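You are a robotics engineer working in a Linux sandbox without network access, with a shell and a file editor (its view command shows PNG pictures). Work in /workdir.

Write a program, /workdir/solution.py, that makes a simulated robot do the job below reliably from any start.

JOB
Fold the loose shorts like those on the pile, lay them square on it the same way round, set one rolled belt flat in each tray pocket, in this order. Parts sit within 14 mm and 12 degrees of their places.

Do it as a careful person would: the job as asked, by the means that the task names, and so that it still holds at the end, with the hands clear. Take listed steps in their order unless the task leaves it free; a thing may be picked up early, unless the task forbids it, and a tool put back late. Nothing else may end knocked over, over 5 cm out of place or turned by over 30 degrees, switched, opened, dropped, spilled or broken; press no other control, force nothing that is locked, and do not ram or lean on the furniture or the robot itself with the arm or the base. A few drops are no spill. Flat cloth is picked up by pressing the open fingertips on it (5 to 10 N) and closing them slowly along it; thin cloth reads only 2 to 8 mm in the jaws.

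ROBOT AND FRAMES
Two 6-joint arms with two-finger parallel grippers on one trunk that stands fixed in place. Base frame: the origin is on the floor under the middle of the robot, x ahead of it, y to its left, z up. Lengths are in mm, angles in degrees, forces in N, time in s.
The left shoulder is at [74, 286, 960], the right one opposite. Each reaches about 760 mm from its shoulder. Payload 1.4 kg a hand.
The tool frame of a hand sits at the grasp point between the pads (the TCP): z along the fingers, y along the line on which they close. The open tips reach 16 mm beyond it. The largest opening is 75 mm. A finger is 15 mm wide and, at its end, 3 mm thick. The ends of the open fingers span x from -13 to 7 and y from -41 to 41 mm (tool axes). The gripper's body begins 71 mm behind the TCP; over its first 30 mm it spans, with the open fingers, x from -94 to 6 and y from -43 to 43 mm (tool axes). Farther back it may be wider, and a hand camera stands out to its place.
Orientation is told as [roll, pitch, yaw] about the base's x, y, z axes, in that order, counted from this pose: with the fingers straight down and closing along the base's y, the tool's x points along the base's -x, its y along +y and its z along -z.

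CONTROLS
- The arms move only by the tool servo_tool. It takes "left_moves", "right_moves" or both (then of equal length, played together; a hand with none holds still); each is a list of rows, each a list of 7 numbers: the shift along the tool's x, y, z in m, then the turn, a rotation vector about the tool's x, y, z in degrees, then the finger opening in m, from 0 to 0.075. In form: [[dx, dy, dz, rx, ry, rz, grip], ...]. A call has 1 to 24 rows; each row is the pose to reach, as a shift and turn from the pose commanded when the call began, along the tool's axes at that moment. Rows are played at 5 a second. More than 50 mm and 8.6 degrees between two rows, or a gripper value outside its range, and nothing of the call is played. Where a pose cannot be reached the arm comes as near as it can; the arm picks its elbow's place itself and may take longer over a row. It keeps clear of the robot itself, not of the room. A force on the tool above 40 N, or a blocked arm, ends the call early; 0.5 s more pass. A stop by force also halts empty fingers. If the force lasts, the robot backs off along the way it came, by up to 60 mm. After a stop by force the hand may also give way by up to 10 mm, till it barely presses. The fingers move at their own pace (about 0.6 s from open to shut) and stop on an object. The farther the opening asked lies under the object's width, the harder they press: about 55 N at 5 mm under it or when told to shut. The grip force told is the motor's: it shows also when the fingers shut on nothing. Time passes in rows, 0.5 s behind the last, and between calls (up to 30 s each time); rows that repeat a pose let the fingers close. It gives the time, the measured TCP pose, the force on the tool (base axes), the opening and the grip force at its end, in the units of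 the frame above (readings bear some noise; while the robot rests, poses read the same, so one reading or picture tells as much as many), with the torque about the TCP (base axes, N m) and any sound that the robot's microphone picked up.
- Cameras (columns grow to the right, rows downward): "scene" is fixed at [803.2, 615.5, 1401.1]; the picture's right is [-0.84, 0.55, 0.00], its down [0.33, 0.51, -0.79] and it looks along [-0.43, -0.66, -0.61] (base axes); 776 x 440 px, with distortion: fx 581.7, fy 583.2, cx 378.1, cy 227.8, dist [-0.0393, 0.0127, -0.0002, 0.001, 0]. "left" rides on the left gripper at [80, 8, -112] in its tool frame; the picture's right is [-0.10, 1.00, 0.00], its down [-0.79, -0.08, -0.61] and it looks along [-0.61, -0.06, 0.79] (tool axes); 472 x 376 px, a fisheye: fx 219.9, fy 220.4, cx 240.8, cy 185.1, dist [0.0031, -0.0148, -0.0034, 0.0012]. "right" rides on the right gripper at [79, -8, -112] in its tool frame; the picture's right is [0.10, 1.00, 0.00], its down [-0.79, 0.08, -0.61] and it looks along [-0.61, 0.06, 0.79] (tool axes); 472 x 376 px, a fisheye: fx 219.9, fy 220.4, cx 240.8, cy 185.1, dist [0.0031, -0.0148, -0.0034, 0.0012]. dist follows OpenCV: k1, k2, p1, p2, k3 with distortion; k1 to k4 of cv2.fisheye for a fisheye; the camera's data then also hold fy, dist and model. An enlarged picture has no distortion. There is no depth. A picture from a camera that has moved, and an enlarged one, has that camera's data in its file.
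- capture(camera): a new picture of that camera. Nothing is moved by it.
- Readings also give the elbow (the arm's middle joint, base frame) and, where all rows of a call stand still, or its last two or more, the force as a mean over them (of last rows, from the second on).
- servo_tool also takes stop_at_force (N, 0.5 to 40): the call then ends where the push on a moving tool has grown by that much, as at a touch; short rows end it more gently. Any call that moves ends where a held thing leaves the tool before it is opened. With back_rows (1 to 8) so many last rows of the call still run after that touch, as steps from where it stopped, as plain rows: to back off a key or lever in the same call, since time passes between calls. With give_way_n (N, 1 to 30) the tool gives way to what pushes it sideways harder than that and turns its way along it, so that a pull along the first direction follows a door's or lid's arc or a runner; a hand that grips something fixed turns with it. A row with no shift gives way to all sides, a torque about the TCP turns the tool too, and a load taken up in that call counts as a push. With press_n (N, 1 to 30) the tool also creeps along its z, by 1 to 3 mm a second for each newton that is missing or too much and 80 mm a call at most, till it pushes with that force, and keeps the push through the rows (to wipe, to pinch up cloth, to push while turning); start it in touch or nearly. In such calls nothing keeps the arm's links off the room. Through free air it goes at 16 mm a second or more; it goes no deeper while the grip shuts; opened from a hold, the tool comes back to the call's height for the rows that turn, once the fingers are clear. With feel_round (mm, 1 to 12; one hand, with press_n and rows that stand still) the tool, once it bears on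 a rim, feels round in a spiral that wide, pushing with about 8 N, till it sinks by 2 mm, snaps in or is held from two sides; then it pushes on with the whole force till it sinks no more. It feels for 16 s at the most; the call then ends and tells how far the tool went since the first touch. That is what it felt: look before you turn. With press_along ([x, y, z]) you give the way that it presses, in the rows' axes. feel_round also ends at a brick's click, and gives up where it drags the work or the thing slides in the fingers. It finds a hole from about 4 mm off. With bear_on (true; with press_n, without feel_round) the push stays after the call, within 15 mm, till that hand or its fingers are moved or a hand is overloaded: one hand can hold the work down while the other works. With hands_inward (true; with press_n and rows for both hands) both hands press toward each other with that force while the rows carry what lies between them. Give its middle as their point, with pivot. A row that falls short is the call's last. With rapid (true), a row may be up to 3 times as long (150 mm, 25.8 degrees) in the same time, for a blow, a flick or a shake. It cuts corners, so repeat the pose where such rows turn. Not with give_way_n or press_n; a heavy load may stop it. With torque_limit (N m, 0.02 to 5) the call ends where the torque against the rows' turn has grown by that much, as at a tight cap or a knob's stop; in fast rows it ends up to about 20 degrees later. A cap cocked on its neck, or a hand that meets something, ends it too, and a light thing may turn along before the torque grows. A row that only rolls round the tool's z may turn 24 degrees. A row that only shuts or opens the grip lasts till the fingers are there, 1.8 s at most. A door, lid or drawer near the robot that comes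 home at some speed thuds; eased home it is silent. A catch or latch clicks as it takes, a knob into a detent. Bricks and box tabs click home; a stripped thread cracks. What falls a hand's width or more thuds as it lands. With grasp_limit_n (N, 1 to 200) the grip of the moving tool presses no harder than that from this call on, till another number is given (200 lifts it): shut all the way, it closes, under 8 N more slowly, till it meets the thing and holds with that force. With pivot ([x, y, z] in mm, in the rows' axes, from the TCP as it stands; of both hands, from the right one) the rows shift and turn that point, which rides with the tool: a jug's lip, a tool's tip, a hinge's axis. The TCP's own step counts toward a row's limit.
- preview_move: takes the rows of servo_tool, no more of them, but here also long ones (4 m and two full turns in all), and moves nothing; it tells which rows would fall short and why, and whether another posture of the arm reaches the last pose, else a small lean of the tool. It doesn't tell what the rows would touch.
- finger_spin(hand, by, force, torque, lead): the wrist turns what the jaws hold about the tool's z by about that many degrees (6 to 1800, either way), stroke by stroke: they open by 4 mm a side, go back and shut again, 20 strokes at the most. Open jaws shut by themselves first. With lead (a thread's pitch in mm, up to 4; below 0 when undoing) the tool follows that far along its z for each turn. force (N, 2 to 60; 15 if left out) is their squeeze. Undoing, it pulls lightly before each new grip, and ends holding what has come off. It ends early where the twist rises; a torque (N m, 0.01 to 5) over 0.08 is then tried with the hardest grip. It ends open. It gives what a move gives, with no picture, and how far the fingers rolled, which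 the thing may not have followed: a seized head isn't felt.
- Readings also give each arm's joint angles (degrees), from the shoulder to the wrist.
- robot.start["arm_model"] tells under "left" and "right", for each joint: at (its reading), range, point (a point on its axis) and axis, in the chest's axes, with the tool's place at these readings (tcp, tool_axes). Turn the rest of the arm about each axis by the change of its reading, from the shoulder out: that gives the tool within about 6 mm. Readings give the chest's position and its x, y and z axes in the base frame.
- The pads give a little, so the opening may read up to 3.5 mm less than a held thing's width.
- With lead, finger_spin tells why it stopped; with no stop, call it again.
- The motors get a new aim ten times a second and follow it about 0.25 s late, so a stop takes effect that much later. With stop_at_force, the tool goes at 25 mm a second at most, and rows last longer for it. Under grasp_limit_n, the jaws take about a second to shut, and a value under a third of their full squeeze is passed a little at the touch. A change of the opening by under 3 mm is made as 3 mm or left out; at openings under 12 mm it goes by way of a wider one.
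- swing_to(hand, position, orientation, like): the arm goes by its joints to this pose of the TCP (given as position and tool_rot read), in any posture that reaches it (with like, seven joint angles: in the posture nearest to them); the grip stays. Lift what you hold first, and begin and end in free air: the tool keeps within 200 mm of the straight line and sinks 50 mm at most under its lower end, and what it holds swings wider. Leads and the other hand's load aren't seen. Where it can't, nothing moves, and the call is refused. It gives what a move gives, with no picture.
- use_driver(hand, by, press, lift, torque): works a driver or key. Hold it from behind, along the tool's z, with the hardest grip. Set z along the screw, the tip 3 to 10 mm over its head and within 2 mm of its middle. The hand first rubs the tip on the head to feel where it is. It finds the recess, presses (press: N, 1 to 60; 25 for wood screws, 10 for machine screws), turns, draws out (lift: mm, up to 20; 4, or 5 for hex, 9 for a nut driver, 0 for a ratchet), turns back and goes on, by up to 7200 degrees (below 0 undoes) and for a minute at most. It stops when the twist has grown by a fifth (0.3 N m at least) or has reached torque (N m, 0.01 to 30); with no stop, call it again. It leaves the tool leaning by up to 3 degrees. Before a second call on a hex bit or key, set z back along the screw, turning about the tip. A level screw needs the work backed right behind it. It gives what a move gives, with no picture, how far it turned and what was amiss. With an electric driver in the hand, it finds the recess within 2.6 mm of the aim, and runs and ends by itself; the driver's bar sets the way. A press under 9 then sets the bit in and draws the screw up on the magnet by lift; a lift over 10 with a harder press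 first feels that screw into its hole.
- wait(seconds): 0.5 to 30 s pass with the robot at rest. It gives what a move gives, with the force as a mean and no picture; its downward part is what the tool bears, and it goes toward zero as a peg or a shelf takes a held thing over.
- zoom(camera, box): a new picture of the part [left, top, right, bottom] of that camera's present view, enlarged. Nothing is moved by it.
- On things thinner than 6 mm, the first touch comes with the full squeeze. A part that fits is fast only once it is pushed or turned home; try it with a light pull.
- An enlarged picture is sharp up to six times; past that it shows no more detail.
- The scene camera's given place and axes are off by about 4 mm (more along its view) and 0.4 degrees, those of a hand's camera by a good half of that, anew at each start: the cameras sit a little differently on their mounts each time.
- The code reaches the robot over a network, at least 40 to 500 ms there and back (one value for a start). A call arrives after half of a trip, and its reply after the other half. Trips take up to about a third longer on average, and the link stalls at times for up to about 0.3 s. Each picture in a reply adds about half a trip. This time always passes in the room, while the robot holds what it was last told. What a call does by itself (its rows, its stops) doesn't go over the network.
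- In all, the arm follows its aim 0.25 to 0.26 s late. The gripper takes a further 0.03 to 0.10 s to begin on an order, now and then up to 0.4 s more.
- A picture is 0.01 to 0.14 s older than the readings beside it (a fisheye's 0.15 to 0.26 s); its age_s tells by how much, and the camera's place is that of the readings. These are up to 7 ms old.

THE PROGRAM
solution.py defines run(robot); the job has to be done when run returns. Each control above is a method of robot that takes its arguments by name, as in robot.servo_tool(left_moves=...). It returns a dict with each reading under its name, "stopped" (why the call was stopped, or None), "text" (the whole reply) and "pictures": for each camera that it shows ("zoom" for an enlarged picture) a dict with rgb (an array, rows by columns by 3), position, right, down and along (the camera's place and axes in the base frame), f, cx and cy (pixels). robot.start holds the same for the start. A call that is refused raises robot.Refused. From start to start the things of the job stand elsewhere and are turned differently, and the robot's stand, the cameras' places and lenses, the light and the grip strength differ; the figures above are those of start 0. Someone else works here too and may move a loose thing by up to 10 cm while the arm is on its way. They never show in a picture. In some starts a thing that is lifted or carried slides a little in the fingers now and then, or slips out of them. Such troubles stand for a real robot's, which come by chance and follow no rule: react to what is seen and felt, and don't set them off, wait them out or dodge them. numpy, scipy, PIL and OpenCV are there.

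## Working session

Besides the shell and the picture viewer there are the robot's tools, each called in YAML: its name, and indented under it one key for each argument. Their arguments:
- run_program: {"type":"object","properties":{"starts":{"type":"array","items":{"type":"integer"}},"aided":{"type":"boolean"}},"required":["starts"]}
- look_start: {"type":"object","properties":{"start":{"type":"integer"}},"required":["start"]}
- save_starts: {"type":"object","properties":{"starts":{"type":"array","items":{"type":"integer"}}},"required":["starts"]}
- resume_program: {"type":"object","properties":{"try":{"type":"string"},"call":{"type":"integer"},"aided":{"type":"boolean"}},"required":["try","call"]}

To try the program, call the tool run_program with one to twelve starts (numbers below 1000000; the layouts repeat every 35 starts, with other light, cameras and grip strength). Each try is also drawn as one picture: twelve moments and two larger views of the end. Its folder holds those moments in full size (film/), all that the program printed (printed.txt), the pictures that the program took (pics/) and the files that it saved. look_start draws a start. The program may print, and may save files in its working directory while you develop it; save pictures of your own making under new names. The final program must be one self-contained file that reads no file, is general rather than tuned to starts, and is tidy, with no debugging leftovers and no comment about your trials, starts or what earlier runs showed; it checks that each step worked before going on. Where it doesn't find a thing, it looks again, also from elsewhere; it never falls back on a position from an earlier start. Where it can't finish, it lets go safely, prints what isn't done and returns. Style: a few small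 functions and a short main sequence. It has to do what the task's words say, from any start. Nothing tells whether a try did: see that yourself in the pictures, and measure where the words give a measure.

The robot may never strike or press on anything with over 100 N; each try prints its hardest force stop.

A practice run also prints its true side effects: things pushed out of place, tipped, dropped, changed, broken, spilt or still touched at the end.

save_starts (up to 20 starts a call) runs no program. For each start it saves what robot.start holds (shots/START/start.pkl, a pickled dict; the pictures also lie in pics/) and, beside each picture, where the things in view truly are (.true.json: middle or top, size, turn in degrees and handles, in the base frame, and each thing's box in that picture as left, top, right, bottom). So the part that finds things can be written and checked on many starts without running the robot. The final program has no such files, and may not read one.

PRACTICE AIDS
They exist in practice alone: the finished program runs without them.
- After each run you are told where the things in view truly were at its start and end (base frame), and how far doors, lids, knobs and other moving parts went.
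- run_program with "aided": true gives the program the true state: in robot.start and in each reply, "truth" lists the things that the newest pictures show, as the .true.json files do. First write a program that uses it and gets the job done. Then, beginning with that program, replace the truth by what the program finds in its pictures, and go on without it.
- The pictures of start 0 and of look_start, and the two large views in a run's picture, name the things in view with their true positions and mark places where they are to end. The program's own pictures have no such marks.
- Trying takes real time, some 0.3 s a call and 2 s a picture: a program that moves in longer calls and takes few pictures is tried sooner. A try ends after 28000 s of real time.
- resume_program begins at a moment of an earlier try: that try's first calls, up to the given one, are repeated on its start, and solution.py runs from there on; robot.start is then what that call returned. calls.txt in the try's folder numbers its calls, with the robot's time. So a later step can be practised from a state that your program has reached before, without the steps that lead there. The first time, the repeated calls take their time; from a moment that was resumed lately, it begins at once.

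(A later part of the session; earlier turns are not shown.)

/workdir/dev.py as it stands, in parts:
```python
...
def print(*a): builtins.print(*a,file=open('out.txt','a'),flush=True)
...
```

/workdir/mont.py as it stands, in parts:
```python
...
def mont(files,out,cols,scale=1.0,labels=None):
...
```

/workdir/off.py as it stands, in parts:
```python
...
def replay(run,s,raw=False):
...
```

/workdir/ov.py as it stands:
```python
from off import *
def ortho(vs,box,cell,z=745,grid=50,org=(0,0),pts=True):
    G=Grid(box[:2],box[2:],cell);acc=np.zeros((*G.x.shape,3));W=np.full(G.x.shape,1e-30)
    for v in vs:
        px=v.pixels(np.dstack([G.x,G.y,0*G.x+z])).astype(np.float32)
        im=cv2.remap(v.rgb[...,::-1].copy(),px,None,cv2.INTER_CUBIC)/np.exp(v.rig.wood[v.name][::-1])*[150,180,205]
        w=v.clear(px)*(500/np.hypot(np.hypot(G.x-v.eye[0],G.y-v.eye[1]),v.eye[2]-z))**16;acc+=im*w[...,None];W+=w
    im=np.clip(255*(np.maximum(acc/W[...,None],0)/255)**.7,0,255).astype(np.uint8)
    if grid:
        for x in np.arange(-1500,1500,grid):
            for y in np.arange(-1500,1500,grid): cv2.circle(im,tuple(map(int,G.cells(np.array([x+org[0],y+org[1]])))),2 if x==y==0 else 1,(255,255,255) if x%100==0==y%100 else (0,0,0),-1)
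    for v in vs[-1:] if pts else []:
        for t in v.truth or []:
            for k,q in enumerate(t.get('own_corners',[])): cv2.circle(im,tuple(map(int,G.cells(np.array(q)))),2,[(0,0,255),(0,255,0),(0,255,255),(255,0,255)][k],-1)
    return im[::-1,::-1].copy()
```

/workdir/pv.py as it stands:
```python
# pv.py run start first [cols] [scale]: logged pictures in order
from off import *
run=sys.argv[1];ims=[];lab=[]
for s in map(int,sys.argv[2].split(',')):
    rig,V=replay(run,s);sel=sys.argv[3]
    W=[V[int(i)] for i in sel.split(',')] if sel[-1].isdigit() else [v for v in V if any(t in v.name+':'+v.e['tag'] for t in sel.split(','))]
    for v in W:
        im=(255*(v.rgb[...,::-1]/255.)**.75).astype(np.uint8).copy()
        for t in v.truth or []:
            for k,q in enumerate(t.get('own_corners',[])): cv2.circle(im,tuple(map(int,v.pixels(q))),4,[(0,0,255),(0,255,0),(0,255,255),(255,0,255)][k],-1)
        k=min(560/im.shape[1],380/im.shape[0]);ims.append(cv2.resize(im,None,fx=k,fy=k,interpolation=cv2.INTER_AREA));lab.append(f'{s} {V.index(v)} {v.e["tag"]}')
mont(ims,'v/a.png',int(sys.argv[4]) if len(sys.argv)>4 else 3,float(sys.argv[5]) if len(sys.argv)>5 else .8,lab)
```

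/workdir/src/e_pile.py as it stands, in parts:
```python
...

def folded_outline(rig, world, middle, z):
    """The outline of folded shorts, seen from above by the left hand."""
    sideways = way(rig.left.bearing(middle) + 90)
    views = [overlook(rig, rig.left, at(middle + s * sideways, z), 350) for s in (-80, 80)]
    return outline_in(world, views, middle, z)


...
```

run_program:
  starts: [5,9,14,13,2,18]
  aided: true

```text
start 5: the program ran to its end; ended at 449 s after 278 calls; force stops 1, the hardest at 40 N; side effects: work shorts is still touched; picture: runs/077_start5/film.png
truly, at the start (base frame, mm): blue work shorts middle [489.0, 44.0, 773.0], its own corners (two of the hem, then the upper outer ends) [[443.0, 60.0, 741.0], [441.0, -54.0, 741.0], [548.0, -76.0, 747.0], [583.0, 44.0, 742.0]], the middle of its top edge [511.0, -30.0, 741.0], 18% lying open; orange tray middle [680.0, -356.0, 751.0], turned -85.0 degrees; rolled belt middle [352.0, -369.0, 758.0], turned -151.0 degrees; rolled belt middle [323.0, -481.0, 758.0], turned -66.0 degrees; rolled belt middle [530.0, -169.0, 758.0], turned -95.0 degrees; rolled belt middle [359.0, -256.0, 758.0], turned -165.0 degrees; clip body middle [320.0, -560.0, 759.0], turned -86.0 degrees; clip body middle [405.0, -564.0, 759.0], turned -97.0 degrees; clip body middle [490.0, -568.0, 759.0], turned -81.0 degrees; lot tag middle [565.0, -560.0, 759.0], turned -82.0 degrees
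truly, at the end (base frame, mm): blue work shorts middle [506.0, 47.0, 749.0], its own corners (two of the hem, then the upper outer ends) [[329.0, -101.0, 767.0], [346.0, -145.0, 757.0], [728.0, 50.0, 756.0], [694.0, 89.0, 741.0]], the middle of its top edge [699.0, 214.0, 750.0], 47% lying open; orange tray middle [680.0, -356.0, 751.0], turned -85.0 degrees; rolled belt middle [380.0, -416.0, 758.0], turned -161.0 degrees; rolled belt middle [323.0, -481.0, 758.0], turned -66.0 degrees; rolled belt middle [431.0, -479.0, 758.0], turned -136.0 degrees; rolled belt middle [460.0, -396.0, 758.0], turned 173.0 degrees; folded work shorts middle [523.0, 420.0, 748.0], turned -95.0 degrees; folded work shorts middle [532.0, 429.0, 764.0], turned -93.0 degrees
", line 1284, in fold_across
    raise Trouble('the halved shorts could not be taken up')
<run_path>.Trouble: the halved shorts could not be taken up

start 9: the program ran to its end; ended at 684 s after 550 calls; force stops 0; side effects: none; picture: runs/077_start9/film.png
truly, at the start (base frame, mm): blue work shorts middle [383.0, 352.0, 773.0], its own corners (two of the hem, then the upper outer ends) [[336.0, 364.0, 741.0], [344.0, 249.0, 741.0], [452.0, 237.0, 747.0], [477.0, 360.0, 742.0]], the middle of its top edge [411.0, 280.0, 741.0], 18% lying open; orange tray middle [534.0, -118.0, 751.0], turned -9.0 degrees; rolled belt middle [322.0, 100.0, 758.0], turned -37.0 degrees; rolled belt middle [395.0, -97.0, 758.0], turned 51.0 degrees; rolled belt middle [319.0, -8.0, 758.0], turned -161.0 degrees; rolled belt middle [334.0, -220.0, 758.0], turned -100.0 degrees; looped wire rope middle [280.0, -615.0, 759.0], turned -90.0 degrees; clip body middle [270.0, -310.0, 759.0], turned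 -86.0 degrees; clip body middle [355.0, -314.0, 759.0], turned -97.0 degrees; rope rest middle [280.0, -600.0, 747.0], turned -90.0 degrees; clip body middle [440.0, -318.0, 759.0], turned -81.0 degrees; lot tag middle [515.0, -310.0, 759.0], turned -82.0 degrees
truly, at the end (base frame, mm): blue work shorts middle [446.0, 749.0, 784.0], its own corners (two of the hem, then the upper outer ends) [[486.0, 599.0, 803.0], [450.0, 568.0, 779.0], [552.0, 670.0, 819.0], [570.0, 669.0, 785.0]], the middle of its top edge [618.0, 815.0, 780.0], 30% lying open; orange tray middle [536.0, -114.0, 751.0], turned -8.0 degrees; rolled belt middle [573.0, -84.0, 762.0], turned -71.0 degrees; rolled belt middle [491.0, -76.0, 772.0], turned 63.0 degrees; rolled belt middle [567.0, -156.0, 762.0], turned 168.0 degrees; rolled belt middle [493.0, -145.0, 762.0], turned -100.0 degrees; clip body middle [355.0, -314.0, 759.0], turned -97.0 degrees; looped wire rope middle [280.0, -615.0, 759.0], turned -90.0 degrees; clip body middle [440.0, -318.0, 759.0], turned -81.0 degrees; clip body middle [270.0, -310.0, 759.0], turned -86.0 degrees; rope rest middle [280.0, -600.0, 747.0], turned -90.0 degrees; lot tag middle [515.0, -310.0, 759.0], turned -82.0 degrees; folded work shorts middle [446.0, 727.0, 764.0], turned -113.0 degrees; folded work shorts middle [449.0, 731.0, 748.0], turned -116.0 degrees; leaflet middle [689.0, -600.0, 873.0], turned -90.0 degrees

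start 14: the program ran to its end; ended at 782 s after 541 calls; force stops 0; side effects: none; picture: runs/077_start14/film.png
truly, at the start (base frame, mm): blue work shorts middle [492.0, 488.0, 773.0], its own corners (two of the hem, then the upper outer ends) [[444.0, 482.0, 741.0], [493.0, 378.0, 741.0], [598.0, 406.0, 747.0], [576.0, 529.0, 742.0]], the middle of its top edge [544.0, 431.0, 741.0], 18% lying open; orange tray middle [658.0, 125.0, 751.0], turned -70.0 degrees; rolled belt middle [300.0, 254.0, 758.0], turned 9.0 degrees; rolled belt middle [263.0, -30.0, 758.0], turned 149.0 degrees; rolled belt middle [369.0, 88.0, 758.0], turned -110.0 degrees; rolled belt middle [509.0, -71.0, 758.0], turned -16.0 degrees; clip body middle [270.0, -160.0, 759.0], turned -86.0 degrees; clip body middle [355.0, -164.0, 759.0], turned -97.0 degrees; clip body middle [440.0, -168.0, 759.0], turned -81.0 degrees; lot tag middle [515.0, -160.0, 759.0], turned -82.0 degrees
truly, at the end (base frame, mm): blue work shorts middle [405.0, 952.0, 785.0], its own corners (two of the hem, then the upper outer ends) [[529.0, 843.0, 771.0], [493.0, 804.0, 784.0], [554.0, 939.0, 805.0], [514.0, 936.0, 775.0]], the middle of its top edge [528.0, 1098.0, 773.0], 30% lying open; orange tray middle [652.0, 127.0, 751.0], turned -69.0 degrees; rolled belt middle [676.0, 175.0, 762.0], turned -16.0 degrees; rolled belt middle [633.0, 80.0, 762.0], turned 156.0 degrees; rolled belt middle [605.0, 148.0, 762.0], turned -118.0 degrees; rolled belt middle [700.0, 104.0, 762.0], turned -12.0 degrees; looped wire rope middle [280.0, -465.0, 759.0], turned -90.0 degrees; rope rest middle [280.0, -450.0, 747.0], turned -90.0 degrees; leaflet middle [694.0, -466.0, 873.0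], turned -91.0 degrees; clip body middle [355.0, -164.0, 759.0], turned -97.0 degrees; clip body middle [440.0, -168.0, 759.0], turned -81.0 degrees; clip body middle [270.0, -160.0, 759.0], turned -86.0 degrees; clip saddle middle [360.0, -730.0, 744.0], turned -85.0 degrees

start 13: the program ran to its end; ended at 458 s after 307 calls; force stops 0; side effects: none; picture: runs/077_start13/film.png
truly, at the start (base frame, mm): blue work shorts middle [450.0, 246.0, 773.0], its own corners (two of the hem, then the upper outer ends) [[408.0, 271.0, 741.0], [383.0, 159.0, 741.0], [483.0, 116.0, 747.0], [542.0, 228.0, 742.0]], the middle of its top edge [456.0, 169.0, 741.0], 18% lying open; orange tray middle [579.0, -93.0, 751.0], turned 10.0 degrees; rolled belt middle [419.0, -195.0, 758.0], turned -61.0 degrees; rolled belt middle [395.0, -308.0, 758.0], turned -45.0 degrees; rolled belt middle [378.0, 27.0, 758.0], turned 177.0 degrees; rolled belt middle [521.0, -307.0, 758.0], turned -119.0 degrees; clip body middle [370.0, -410.0, 759.0], turned -86.0 degrees; clip body middle [455.0, -414.0, 759.0], turned -97.0 degrees; looped wire rope middle [380.0, -715.0, 759.0], turned -90.0 degrees; rope rest middle [380.0, -700.0, 747.0], turned -90.0 degrees; clip body middle [540.0, -418.0, 759.0], turned -81.0 degrees; lot tag middle [615.0, -410.0, 759.0], turned -82.0 degrees
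truly, at the end (base frame, mm): blue work shorts middle [508.0, 176.0, 755.0], its own corners (two of the hem, then the upper outer ends) [[506.0, 206.0, 741.0], [546.0, -21.0, 752.0], [630.0, 69.0, 745.0], [615.0, 253.0, 741.0]], the middle of its top edge [629.0, 255.0, 777.0], 35% lying open; orange tray middle [558.0, -299.0, 751.0], turned 0.0 degrees; rolled belt middle [678.0, -201.0, 758.0], turned -68.0 degrees; rolled belt middle [395.0, -308.0, 758.0], turned -45.0 degrees; rolled belt middle [681.0, -283.0, 758.0], turned 132.0 degrees; rolled belt middle [694.0, -365.0, 758.0], turned -124.0 degrees; clip body middle [370.0, -410.0, 759.0], turned -86.0 degrees; clip body middle [455.0, -414.0, 759.0], turned -97.0 degrees; clip body middle [540.0, -418.0, 759.0], turned -81.0 degrees; looped wire rope middle [380.0, -715.0, 759.0], turned -90.0 degrees; lot tag middle [615.0, -410.0, 759.0], turned -82.0 degrees; rope rest middle [380.0, -700.0, 747.0], turned -90.0 degrees; folded work shorts middle [618.0, 630.0, 748.0], turned -93.0 degrees
ion.py", line 1390, in stack
    raise Trouble('the folded shorts could not be taken up')
<run_path>.Trouble: the folded shorts could not be taken up

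start 2: the program ran to its end; ended at 770 s after 504 calls; force stops 1, the hardest at 40 N; side effects: none; picture: runs/077_start2/film.png
truly, at the start (base frame, mm): blue work shorts middle [331.0, 276.0, 773.0], its own corners (two of the hem, then the upper outer ends) [[285.0, 292.0, 741.0], [285.0, 177.0, 741.0], [392.0, 156.0, 747.0], [425.0, 278.0, 742.0]], the middle of its top edge [354.0, 202.0, 741.0], 18% lying open; orange tray middle [600.0, 76.0, 751.0], turned -22.0 degrees; rolled belt middle [284.0, -268.0, 758.0], turned -61.0 degrees; rolled belt middle [427.0, -108.0, 758.0], turned -57.0 degrees; rolled belt middle [430.0, 30.0, 758.0], turned 175.0 degrees; rolled belt middle [310.0, 85.0, 758.0], turned 119.0 degrees; clip body middle [220.0, -360.0, 759.0], turned -86.0 degrees; clip body middle [305.0, -364.0, 759.0], turned -97.0 degrees; clip body middle [390.0, -368.0, 759.0], turned -81.0 degrees; lot tag middle [465.0, -360.0, 759.0], turned -82.0 degrees
truly, at the end (base frame, mm): blue work shorts middle [376.0, 670.0, 784.0], its own corners (two of the hem, then the upper outer ends) [[498.0, 558.0, 780.0], [466.0, 508.0, 777.0], [514.0, 632.0, 815.0], [493.0, 644.0, 776.0]], the middle of its top edge [498.0, 810.0, 780.0], 30% lying open; orange tray middle [603.0, 74.0, 751.0], turned -24.0 degrees; rolled belt middle [556.0, 57.0, 762.0], turned -40.0 degrees; rolled belt middle [622.0, 23.0, 762.0], turned -61.0 degrees; rolled belt middle [653.0, 92.0, 762.0], turned 160.0 degrees; rolled belt middle [587.0, 123.0, 762.0], turned 96.0 degrees; clip body middle [390.0, -368.0, 759.0], turned -81.0 degrees; clip body middle [305.0, -364.0, 759.0], turned -97.0 degrees; lot tag middle [465.0, -360.0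, 759.0], turned -82.0 degrees; folded work shorts middle [391.0, 665.0, 764.0], turned -85.0 degrees; clip body middle [220.0, -360.0, 759.0], turned -86.0 degrees; folded work shorts middle [385.0, 655.0, 748.0], turned -87.0 degrees; looped wire rope middle [230.0, -665.0, 759.0], turned -90.0 degrees; rope rest middle [230.0, -650.0, 747.0], turned -90.0 degrees; leaflet middle [655.0, -649.0, 873.0], turned -94.0 degrees

start 18: the program ran to its end; ended at 730 s after 522 calls; force stops 1, the hardest at 40 N; side effects: none; picture: runs/077_start18/film.png
truly, at the start (base frame, mm): blue work shorts middle [365.0, 428.0, 773.0], its own corners (two of the hem, then the upper outer ends) [[317.0, 436.0, 741.0], [335.0, 323.0, 741.0], [444.0, 320.0, 747.0], [458.0, 445.0, 742.0]], the middle of its top edge [399.0, 359.0, 741.0], 18% lying open; orange tray middle [554.0, -72.0, 751.0], turned 17.0 degrees; rolled belt middle [393.0, -68.0, 758.0], turned -9.0 degrees; rolled belt middle [310.0, -4.0, 758.0], turned 97.0 degrees; rolled belt middle [228.0, -153.0, 758.0], turned 10.0 degrees; rolled belt middle [465.0, 175.0, 758.0], turned -117.0 degrees; looped wire rope middle [230.0, -565.0, 759.0], turned -90.0 degrees; rope rest middle [230.0, -550.0, 747.0], turned -90.0 degrees; clip body middle [305.0, -264.0, 759.0], turned -97.0 degrees; clip body middle [220.0, -260.0, 759.0], turned -86.0 degrees; clip body middle [390.0, -268.0, 759.0], turned -81.0 degrees; lot tag middle [465.0, -260.0, 759.0], turned -82.0 degrees; leaflet middle [639.0, -550.0, 873.0], turned -90.0 degrees
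truly, at the end (base frame, mm): blue work shorts middle [400.0, 791.0, 782.0], its own corners (two of the hem, then the upper outer ends) [[536.0, 699.0, 773.0], [521.0, 657.0, 779.0], [552.0, 792.0, 801.0], [545.0, 800.0, 773.0]], the middle of its top edge [486.0, 963.0, 777.0], 31% lying open; orange tray middle [560.0, -68.0, 751.0], turned 17.0 degrees; rolled belt middle [512.0, -43.0, 762.0], turned -18.0 degrees; rolled belt middle [584.0, -23.0, 762.0], turned 75.0 degrees; rolled belt middle [536.0, -113.0, 762.0], turned -56.0 degrees; rolled belt middle [602.0, -95.0, 762.0], turned -146.0 degrees; looped wire rope middle [230.0, -565.0, 759.0], turned -90.0 degrees; clip body middle [390.0, -268.0, 759.0], turned -81.0 degrees; rope rest middle [230.0, -550.0, 747.0], turned -90.0 degrees; clip body middle [305.0, -264.0, 759.0], turned -97.0 degrees; lot tag middle [465.0, -260.0, 759.0], turned -82.0 degrees; leaflet middle [639.0, -550.0, 873.0], turned -90.0 degrees; clip body middle [220.0, -260.0, 759.0], turned -86.0 degrees; folded work shorts middle [412.0, 791.0, 764.0], turned -67.0 degrees; folded work shorts middle [402.0, 792.0, 748.0], turned -70.0 degrees
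```

```bash
cd /workdir && cat > lg.sh <<'E'
#!/bin/bash
# lg.sh run from-stage starts...
r=$1;f=$2;shift;shift
for s in "$@"; do echo "=== $s"; sed -n "/== $f/,\$p" runs/${r}_start$s/out.txt | grep -v '^  File\|^    [a-z~^ ]*[a-z~^(]\{3\}\|^ t=\|^Trace\|^== \(flat\|half\|folded\|ending\)' | sed 's/ hand out of reach, approached as far as the arm can//; s/ 740\. *\]/]/g; s/; the commanded pose is now the measured one//; s/servo_tool//' | tr -d "'" | cut -c1-${W:-190} | sed -z 's/\n      w/ w/g'; done
E
chmod +x lg.sh; ./lg.sh 077 take_spine 9 14 2 18 5 13 | grep -v '^{name'
```

```text
=== 9
== take_spine t 327.6 real 580
342 find_spine ( ) -> ([698.3 111.4] [326. 113.] 1.1)
363 pinch ( right [326. 113.] R 75) -> True w 0.0 2.0
379 pinch ( right [326.2 106. ] R 72) -> True w 0.0 4.0
397 pinch ( left [698.3 111.4] R 65) -> True w 4.8 4.0
== fold_along t 397.4 real 809
half [[-446, -163, -10], [-482, -217, 2], [-11, -167, 8], [-32, -113, -7], [-236, -96, -2]] [707.0, 335.0, 751.0] 0.46 774.0 [[3, 8], [-443, 27], [-483, -218], [-12, -174]]
== fold_across t 412.4 real 891
432 scoop ( {left:([473.9 293.6] R) right:([528.4  36.9] R)} 45 18) -> True w 3.5 3.2
folded [[-54, -230, 21], [-84, -258, -8], [-7, -164, 34], [-7, -136, -7], [-145, -120, 4]] [634.0, 272.0, 749.0] 0.3 787.0 [[2, 8], [-266, -3], [-260, -262], [-76, -266]]
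== stack t 449.7 real 1002
460 lie_of (..) -> ([454.6 736.2] -24.1 [277.2 310.7])
468 lie_of (..) -> ([501.1 142.4] 2.3 [278.3 284.5])
482 scoop ( {left:([358.2 233.9] R)} 70 8) -> True w 8.0 20.0
turn 0 0.0 rigid 0.0 rms 0 grip [359.9 232.5 768.5] off 0j w 8.0
turn -39.4 -51.9 rigid -52.9 rms 1 grip [452.1 449.6 811.4] off (-4-1j) w 8.0
turn -52.0 -52.6 rigid -54.2 rms 1 grip [496.  620.5 809. ] off (-5-4j) w 8.0
turn -41.6 -36.6 rigid -36.5 rms 5 grip [466.9 732.2 810.3] off (-7+9j) w 8.0
turn -22.5 -22.1 rigid -22.1 rms 5 grip [386.7 812.7 807.1] off (-16+17j) w 8.0
turn -26.2 -26.1 rigid -23.9 rms 10 grip [380.6 875.7 798.3] off (-12+27j) w 7.8
538 lie_of (..) -> ([455.7 733.2] -21.1 [293.8 334.8])
== fill_tray t 542.2 real 1299
   !! 625.8  stopped in row 4 (right hand): the held thing left the tool []
== end t 683.2 real 1410
=== 14
== take_spine t 367.2 real 656
384 find_spine ( ) -> ([696.3 191.3] [343. 193.] 1.2)
407 pinch ( right [343. 193.] R 75) -> True w 0.0 2.2
421 pinch ( right [343.2 186. ] R 72) -> True w 0.0 3.5
445 pinch ( left [696.3 191.3] R 65) -> True w 7.8 3.5
== fold_along t 445.4 real 889
half [[-474, -217, 5], [-469, -229, 25], [-18, -168, -4], [-54, -113, -9], [-237, -103, 0]] [697.0, 422.0, 750.0] 0.46 787.0 [[0, 0], [-442, 32], [-473, -227], [-18, -176]]
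== fold_across t 461.2 real 955
484 scoop ( {left:([457.4 366.3] R) right:([510.1 118. ] R)} 45 18) -> True w 3.5 3.1
folded [[-33, -243, 10], [-107, -249, -3], [7, -165, 26], [-45, -152, -1], [-144, -127, 11]] [637.0, 277.0, 744.0] 0.29 787.0 [[0, 0], [-280, -27], [-260, -264], [-38, -250]]
== stack t 503.6 real 1081
516 lie_of (..) -> ([412.  938.6] 6.8 [278.2 316.8])
526 lie_of (..) -> ([499.5 139.1] 2.6 [285.2 286.7])
540 scoop ( {left:([360.  216.1] R)} 70 8) -> True w 4.3 20.2
turn 0 0.0 rigid 0.0 rms 0 grip [360.6 214.8 766.3] off 0j w 4.3
turn -55.8 -42.2 rigid -39.5 rms 2 grip [628.  757.7 808.1] off (18-3j) w 4.2
turn -24.4 -14.2 rigid -11.7 rms 1 grip [531.4 875.7 810. ] off (19-6j) w 4.2
turn 2.8 2.2 rigid 3.1 rms 1 grip [411.1 908.9 812.4] off (-3+8j) w 4.2
turn 3.8 3.7 rigid 7.2 rms 4 grip [329.5 970.3 806.4] off (-3+23j) w 4.2
turn 4.1 5.6 rigid 12.3 rms 14 grip [ 277.1 1008.   799.8] off (2+37j) w 4.2
616 lie_of (..) -> ([427.3 949.4] 8.7 [325.7 328.9])
== fill_tray t 622.0 real 1431
== end t 780.0 real 1527
=== 2
== take_spine t 339.1 real 598
358 find_spine ( ) -> ([686.4 118.7] [329. 117.] 1.7)
385 pinch ( right [329. 117.] R 75) -> True w 0.0 2.5
405 pinch ( right [329.2 110. ] R 72) -> True w 0.0 4.2
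424 pinch ( left [686.4 118.7] R 65) -> True w 7.2 4.2
== fold_along t 424.4 real 857
half [[-457, -157, -10], [-477, -216, 2], [-13, -182, 0], [-57, -137, -10], [-236, -103, -2]] [695.0, 338.0, 751.0] 0.47 775.0 [[0, 0], [-430, 38], [-477, -219], [-13, -182]]
== fold_across t 445.9 real 939
469 scoop ( {left:([461.4 285.9] R) right:([516.   28.8] R)} 45 18) -> True w 2.5 6.5
folded [[-29, -236, 2], [-74, -281, 4], [3, -184, 16], [-32, -154, -7], [-142, -126, 3]] [636.0, 266.0, 750.0] 0.3 785.0 [[0, 0], [-264, -16], [-243, -286], [-28, -248]]
== stack t 484.8 real 1039
498 lie_of (..) -> ([391.  671.6] 4.7 [276.7 303.5])
509 lie_of (..) -> ([502.3 124. ] 0.3 [267.5 295.4])
   !! 522.7  stopped in row 2 (left hand): the force on the tool passed its limit at 40 N (the readings are from after the stop) []
526 scoop ( {left:([368.  225.9] R)} 70 8) -> True w 6.1 19.9
turn 0 0.0 rigid 0.0 rms 0 grip [367.1 226.  767.1] off 0j w 6.1
turn -47.3 -58.6 rigid -60.3 rms 1 grip [515.  468.  808.5] off (-6-3j) w 5.9
turn -45.9 -40.2 rigid -41.4 rms 2 grip [516.2 634.5 808.3] off (-7+1j) w 5.9
turn -17.0 -16.6 rigid -16.9 rms 2 grip [414.  698.5 809.5] off (-10+10j) w 5.9
turn -0.2 -4.3 rigid -2.4 rms 5 grip [318.6 728.1 809.3] off (-8+22j) w 5.7
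turn 3.5 0.9 rigid 1.7 rms 7 grip [258.6 764.5 799.5] off (-13+20j) w 5.7
600 lie_of (..) -> ([392.  658.7] 6.1 [279.3 325.4])
== fill_tray t 606.2 real 1427
== end t 767.6 real 1517
=== 18
== take_spine t 320.0 real 619
337 find_spine ( ) -> ([690.1 115.4] [327. 122.] 0.4)
358 pinch ( right [327. 122.] R 75) -> True w 0.0 2.4
374 pinch ( right [327. 115.] R 72) -> True w 0.0 4.3
   !! 391.0  stopped in row 6 (left hand): the held thing left the tool []
395 pinch ( left [690.1 115.4] R 65) -> True w 7.2 4.3
== fold_along t 395.0 real 835
half [[-461, -174, -8], [-451, -225, -8], [-6, -180, 19], [-34, -141, -9], [-231, -110, -1]] [698.0, 343.0, 750.0] 0.46 785.0 [[0, 0], [-422, 24], [-462, -234], [-6, -180]]
== fold_across t 415.3 real 921
439 scoop ( {left:([466.1 289.6] R) right:([524.1  16.9] R)} 45 18) -> True w 3.6 3.8
folded [[-56, -264, 0], [-99, -279, -3], [7, -185, 21], [-10, -151, -5], [-148, -133, 5]] [640.0, 288.0, 746.0] 0.32 776.0 [[0, 0], [-261, 1], [-262, -294], [-58, -276]]
== stack t 453.7 real 1021
465 lie_of (..) -> ([411.1 796.7] 22.8 [274.5 301.9])
475 lie_of (..) -> ([504. 141.] 0.0 [276. 302.])
   !! 486.6  stopped in row 2 (left hand): the force on the tool passed its limit at 40 N (the readings are from after the stop) []
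490 scoop ( {left:([366. 247.] R)} 70 8) -> True w 5.8 19.7
turn 0 0.0 rigid -0.0 rms 0 grip [364.8 244.6 768.2] off 0j w 5.8
turn -55.1 -50.6 rigid -53.4 rms 1 grip [609.  656.1 808.4] off (1-17j) w 5.3
turn -31.4 -19.2 rigid -21.8 rms 1 grip [549.6 802.5 808.9] off (-5-9j) w 5.3
turn 7.8 9.2 rigid 8.7 rms 2 grip [416.3 814.3 811.2] off (-9+7j) w 5.3
turn 22.7 18.7 rigid 21.1 rms 11 grip [312.  814.4 809.6] off (-8+25j) w 5.3
turn 22.1 19.1 rigid 19.9 rms 11 grip [252.5 844.1 799.4] off (-18+27j) w 5.3
557 lie_of (..) -> ([417.9 785. ] 23.0 [276.6 323.7])
== fill_tray t 562.4 real 1349
== end t 728.8 real 1463
=== 5
== take_spine t 325.0 real 597
344 find_spine ( ) -> ([678.5 -11. ] [327.1 -14. ] 2.0)
365 pinch ( right [327.1 -14. ] R 75) -> False w 0.0 0.0
387 pinch ( right [327.3 -21. ] R 72) -> True w 0.0 3.9
409 pinch ( left [678.5 -11. ] R 65) -> True w 4.7 3.9
== fold_along t 408.6 real 874
half [[-450, -184, 16], [-447, -232, 4], [-21, -164, 4], [-44, -116, -9], [-236, -98, -1]] [700.0, 213.0, 750.0] 0.47 798.0 [[0, 10], [-451, 26], [-444, -244], [-15, -171]]
== fold_across t 425.3 real 950
   !! 444.9  stopped in row 8 (right hand): the force on the tool passed its limit at 40 N (the readings are from after the stop) []
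447 scoop ( {left:([456.2 163.6] R) right:([511.2 -95.3] R)} 45 18) -> False w 3.1 1.8
<run_path>.Trouble: the halved shorts could not be taken up

=== 13
== take_spine t 292.4 real 611
309 find_spine ( ) -> ([684.3 120.1] [330. 122.] 1.1)
   !! 334.1  stopped in row 4 (right hand): the held thing left the tool []
334 pinch ( right [330. 122.] R 75) -> False w 0.0 0.0
348 pinch ( right [330.1 115. ] R 72) -> True w 0.0 3.5
369 pinch ( left [684.3 120.1] R 65) -> True w 5.2 3.5
== fold_along t 368.7 real 867
half [[-411, -154, -15], [-467, -222, -14], [-15, -183, -12], [-62, -122, -15], [-237, -106, -7]] [692.0, 345.0, 756.0] 0.48 769.0 [[0, 0], [-444, 28], [-475, -234], [-15, -183]]
== fold_across t 384.7 real 943
408 scoop ( {left:([457.7 289.1] R) right:([513.2  28.3] R)} 45 18) -> True w 5.2 2.9
folded [[-122, -50, -36], [-80, -277, -25], [2, -187, -32], [-13, -3, -36], [-120, -80, -22]] [628.0, 256.0, 777.0] 0.36 789.0 [[-262, -3], [-247, -293], [-80, -284], [16, 24]]
== stack t 422.9 real 1045
434 lie_of (..) -> ([623.8 648.5] -1.0 [268.4 300. ])
444 lie_of (..) -> ([500.6 151. ] 10.1 [316.1 362.2])
456 scoop ( {left:([397.1 270.8] R)} 70 8) -> False w 0.0 20.0
<run_path>.Trouble: the folded shorts could not be taken up
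```

```bash
cd /workdir && cat > ev.py <<'E'
# ev.py run starts: ortho views of the packet before the tow, and on the pile
from ov import *
ims=[];lab=[]
for s in map(int,sys.argv[2].split(',')):
    rig,V=replay(sys.argv[1],s);O=[v for v in V if 'folded_outline' in v.e['tag']]
    for k,z in ((0,768),(2,754),(len(O)-2,782))[:len(O)//2]:
        vs=O[k:k+2];T=[t for v in (vs if k==2 else O[:2]) for t in v.truth or [] if ('own_corners' in t if k==2 else t['name'].startswith('folded') and t['centre'][2]>760)]
        c=np.array(T[0]['centre']) if T else vs[0].eye;ims.append(ortho(vs,(c[0]-200,c[0]+200,c[1]-210,c[1]+210),1.25,z,50,c[:2],k>0));lab.append(f'{s} {k}')
    while len(ims)%3: ims.append(ims[-1]*0);lab.append('')
mont(ims,'v/a.png',6,.85,lab)
E
python ev.py 077 9,14,2,18
```

```text
(no output)
```

View /workdir/v/a.png

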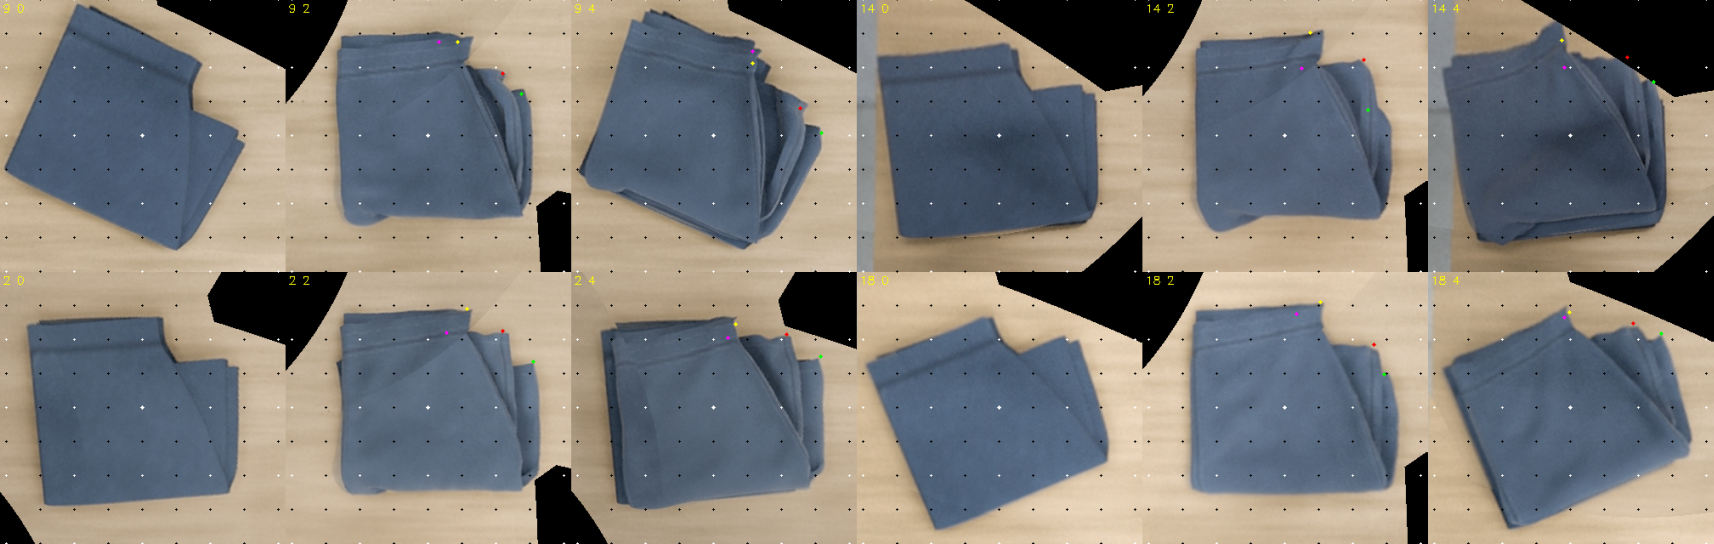

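```bash
cd /workdir && python - <<'E'
import cv2
im=cv2.imread('runs/077_start2/film.png');print(im.shape)
H=im.shape[0];cv2.imwrite('v/a.png',im[int(H*.58):])
E
for s in 9 14 2 18; do grep "^{'name" runs/077_start$s/out.txt | tr -d "'" | sed 's/\.0//g' | cut -c1-330 | grep -v '748'; done
```

```text
(1000, 1280, 3)
{name: blue work shorts, centre: [446, 749, 784], corners: [[371, 903, 777], [296, 641, 777], [450, 568, 779], [623, 822, 776]], top_z: 819, own_corners: [[486, 599, 803], [450, 568, 779], [552, 670, 819], [570, 669, 785]], lies_open: 0.3, neck: [618, 815, 780]}
{name: folded work shorts, centre: [446, 727, 764], size: [317, 278, 16], yaw: -113, tilt: 0, foot_top_z: [756, 772]}
{name: blue work shorts, centre: [405, 952, 785], corners: [[528, 1098, 773], [266, 1048, 775], [311, 801, 783], [529, 843, 771]], top_z: 816, own_corners: [[529, 843, 771], [493, 804, 784], [554, 939, 805], [514, 936, 775]], lies_open: 0.3, neck: [528, 1098, 773]}
{name: folded work shorts, centre: [413, 927, 764], size: [317, 278, 16], yaw: -82, tilt: 0, foot_top_z: [756, 772]}
{name: blue work shorts, centre: [376, 670, 784], corners: [[498, 810, 780], [244, 782, 797], [296, 501, 774], [498, 547, 774]], top_z: 819, own_corners: [[498, 558, 780], [466, 508, 777], [514, 632, 815], [493, 644, 776]], lies_open: 0.3, neck: [498, 810, 780]}
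{name: folded work shorts, centre: [391, 665, 764], size: [317, 278, 16], yaw: -85, tilt: 0, foot_top_z: [756, 772]}
{name: blue work shorts, centre: [400, 791, 782], corners: [[486, 963, 777], [244, 878, 791], [359, 608, 766], [540, 687, 771]], top_z: 811, own_corners: [[536, 699, 773], [521, 657, 779], [552, 792, 801], [545, 800, 773]], lies_open: 0.31, neck: [486, 963, 777]}
{name: folded work shorts, centre: [412, 791, 764], size: [317, 278, 16], yaw: -67, tilt: 0, foot_top_z: [756, 772]}
```

View /workdir/v/a.png

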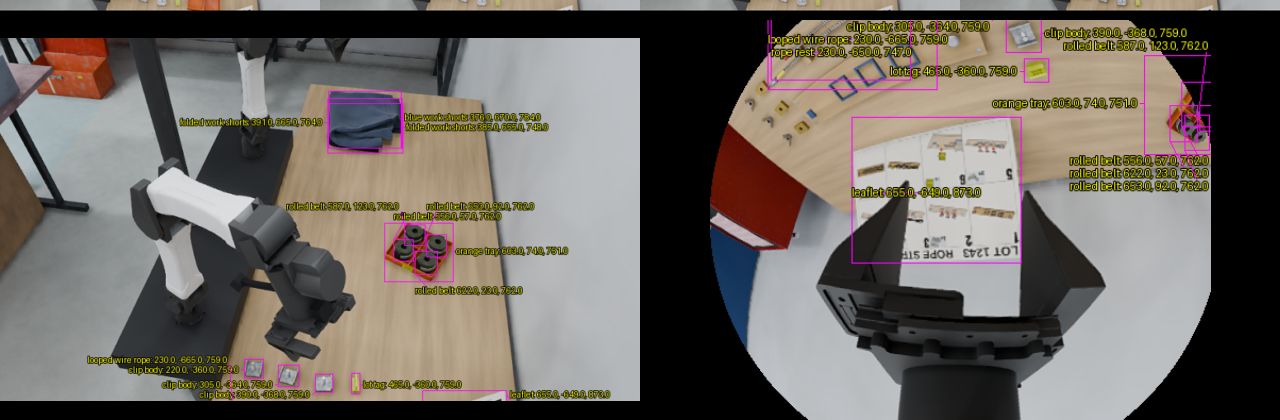

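```bash
cd /workdir && python pv.py 077 9,13,5,18 'scene<half,scene<folded,left:sight_shorts<fold_across,right:sight_shorts<fold_across' 4 0.8
```

```text
(no output)
```

View /workdir/v/a.png

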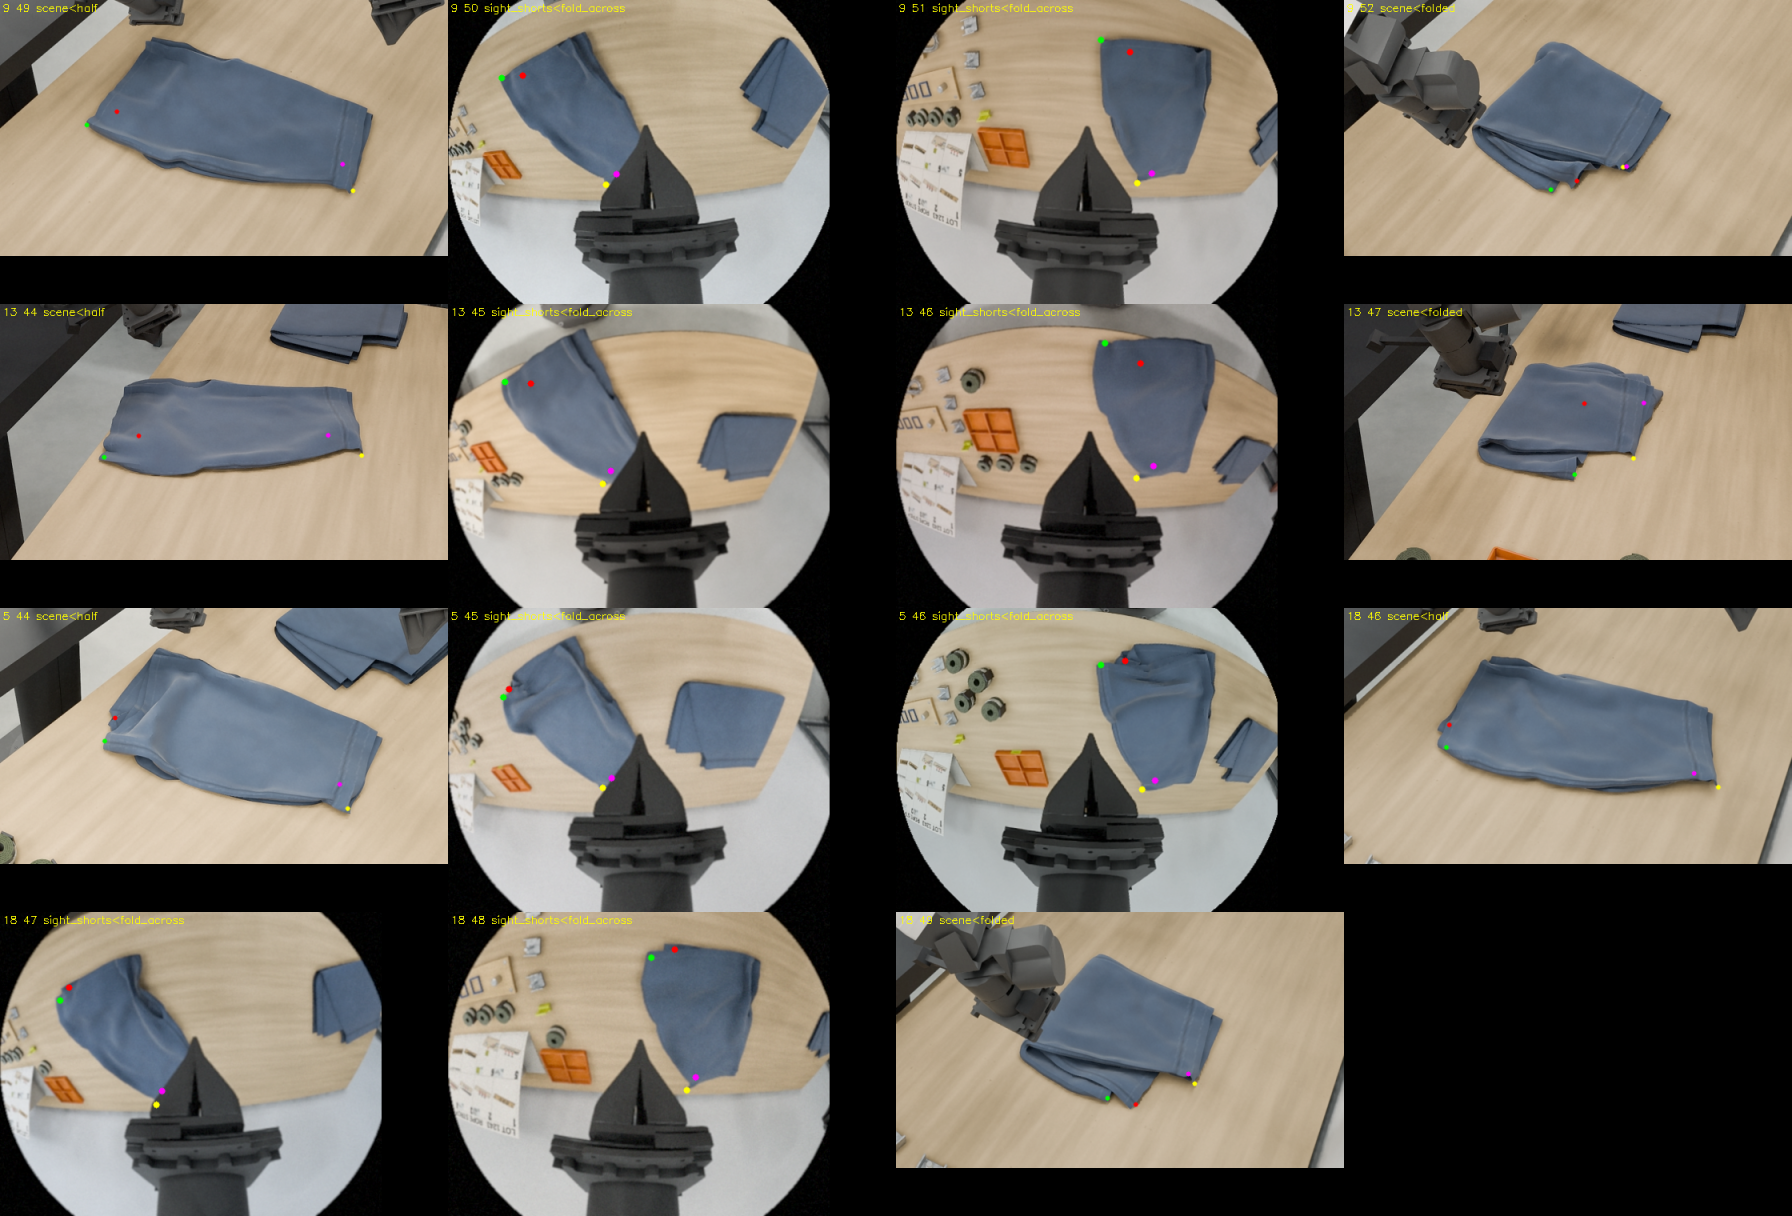

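```bash
cd /workdir && python pv.py 077 9,14,18 'right:packet_turn' 5 0.75; for s in 9 14 2 18 5 13; do grep '^flat' runs/077_start$s/out.txt | cut -c1-90; done
```

```text
flat [[-436, 245, 7], [-463, -250, 12], [-2, -169, 16], [4, 194, 6], [-227, 9, 5]] [724.0,
flat [[-448, 266, 8], [-437, -255, 6], [-5, -175, 4], [10, 189, 4], [-221, 8, 3]] [726.0, 
flat [[-447, 241, 21], [-440, -240, 10], [4, -186, 8], [8, 184, 5], [-221, 0, 3]] [716.0, 
flat [[-441, 253, 5], [-456, -253, 11], [-2, -184, 10], [7, 186, 6], [-225, 5, 3]] [721.0,
flat [[-452, 296, 12], [-452, -271, 16], [0, -169, 5], [10, 189, 5], [-224, 9, 2]] [708.0,
flat [[-452, 259, -1], [-453, -279, 0], [5, -183, 8], [9, 181, 4], [-224, 3, 1]] [713.0, 1
```

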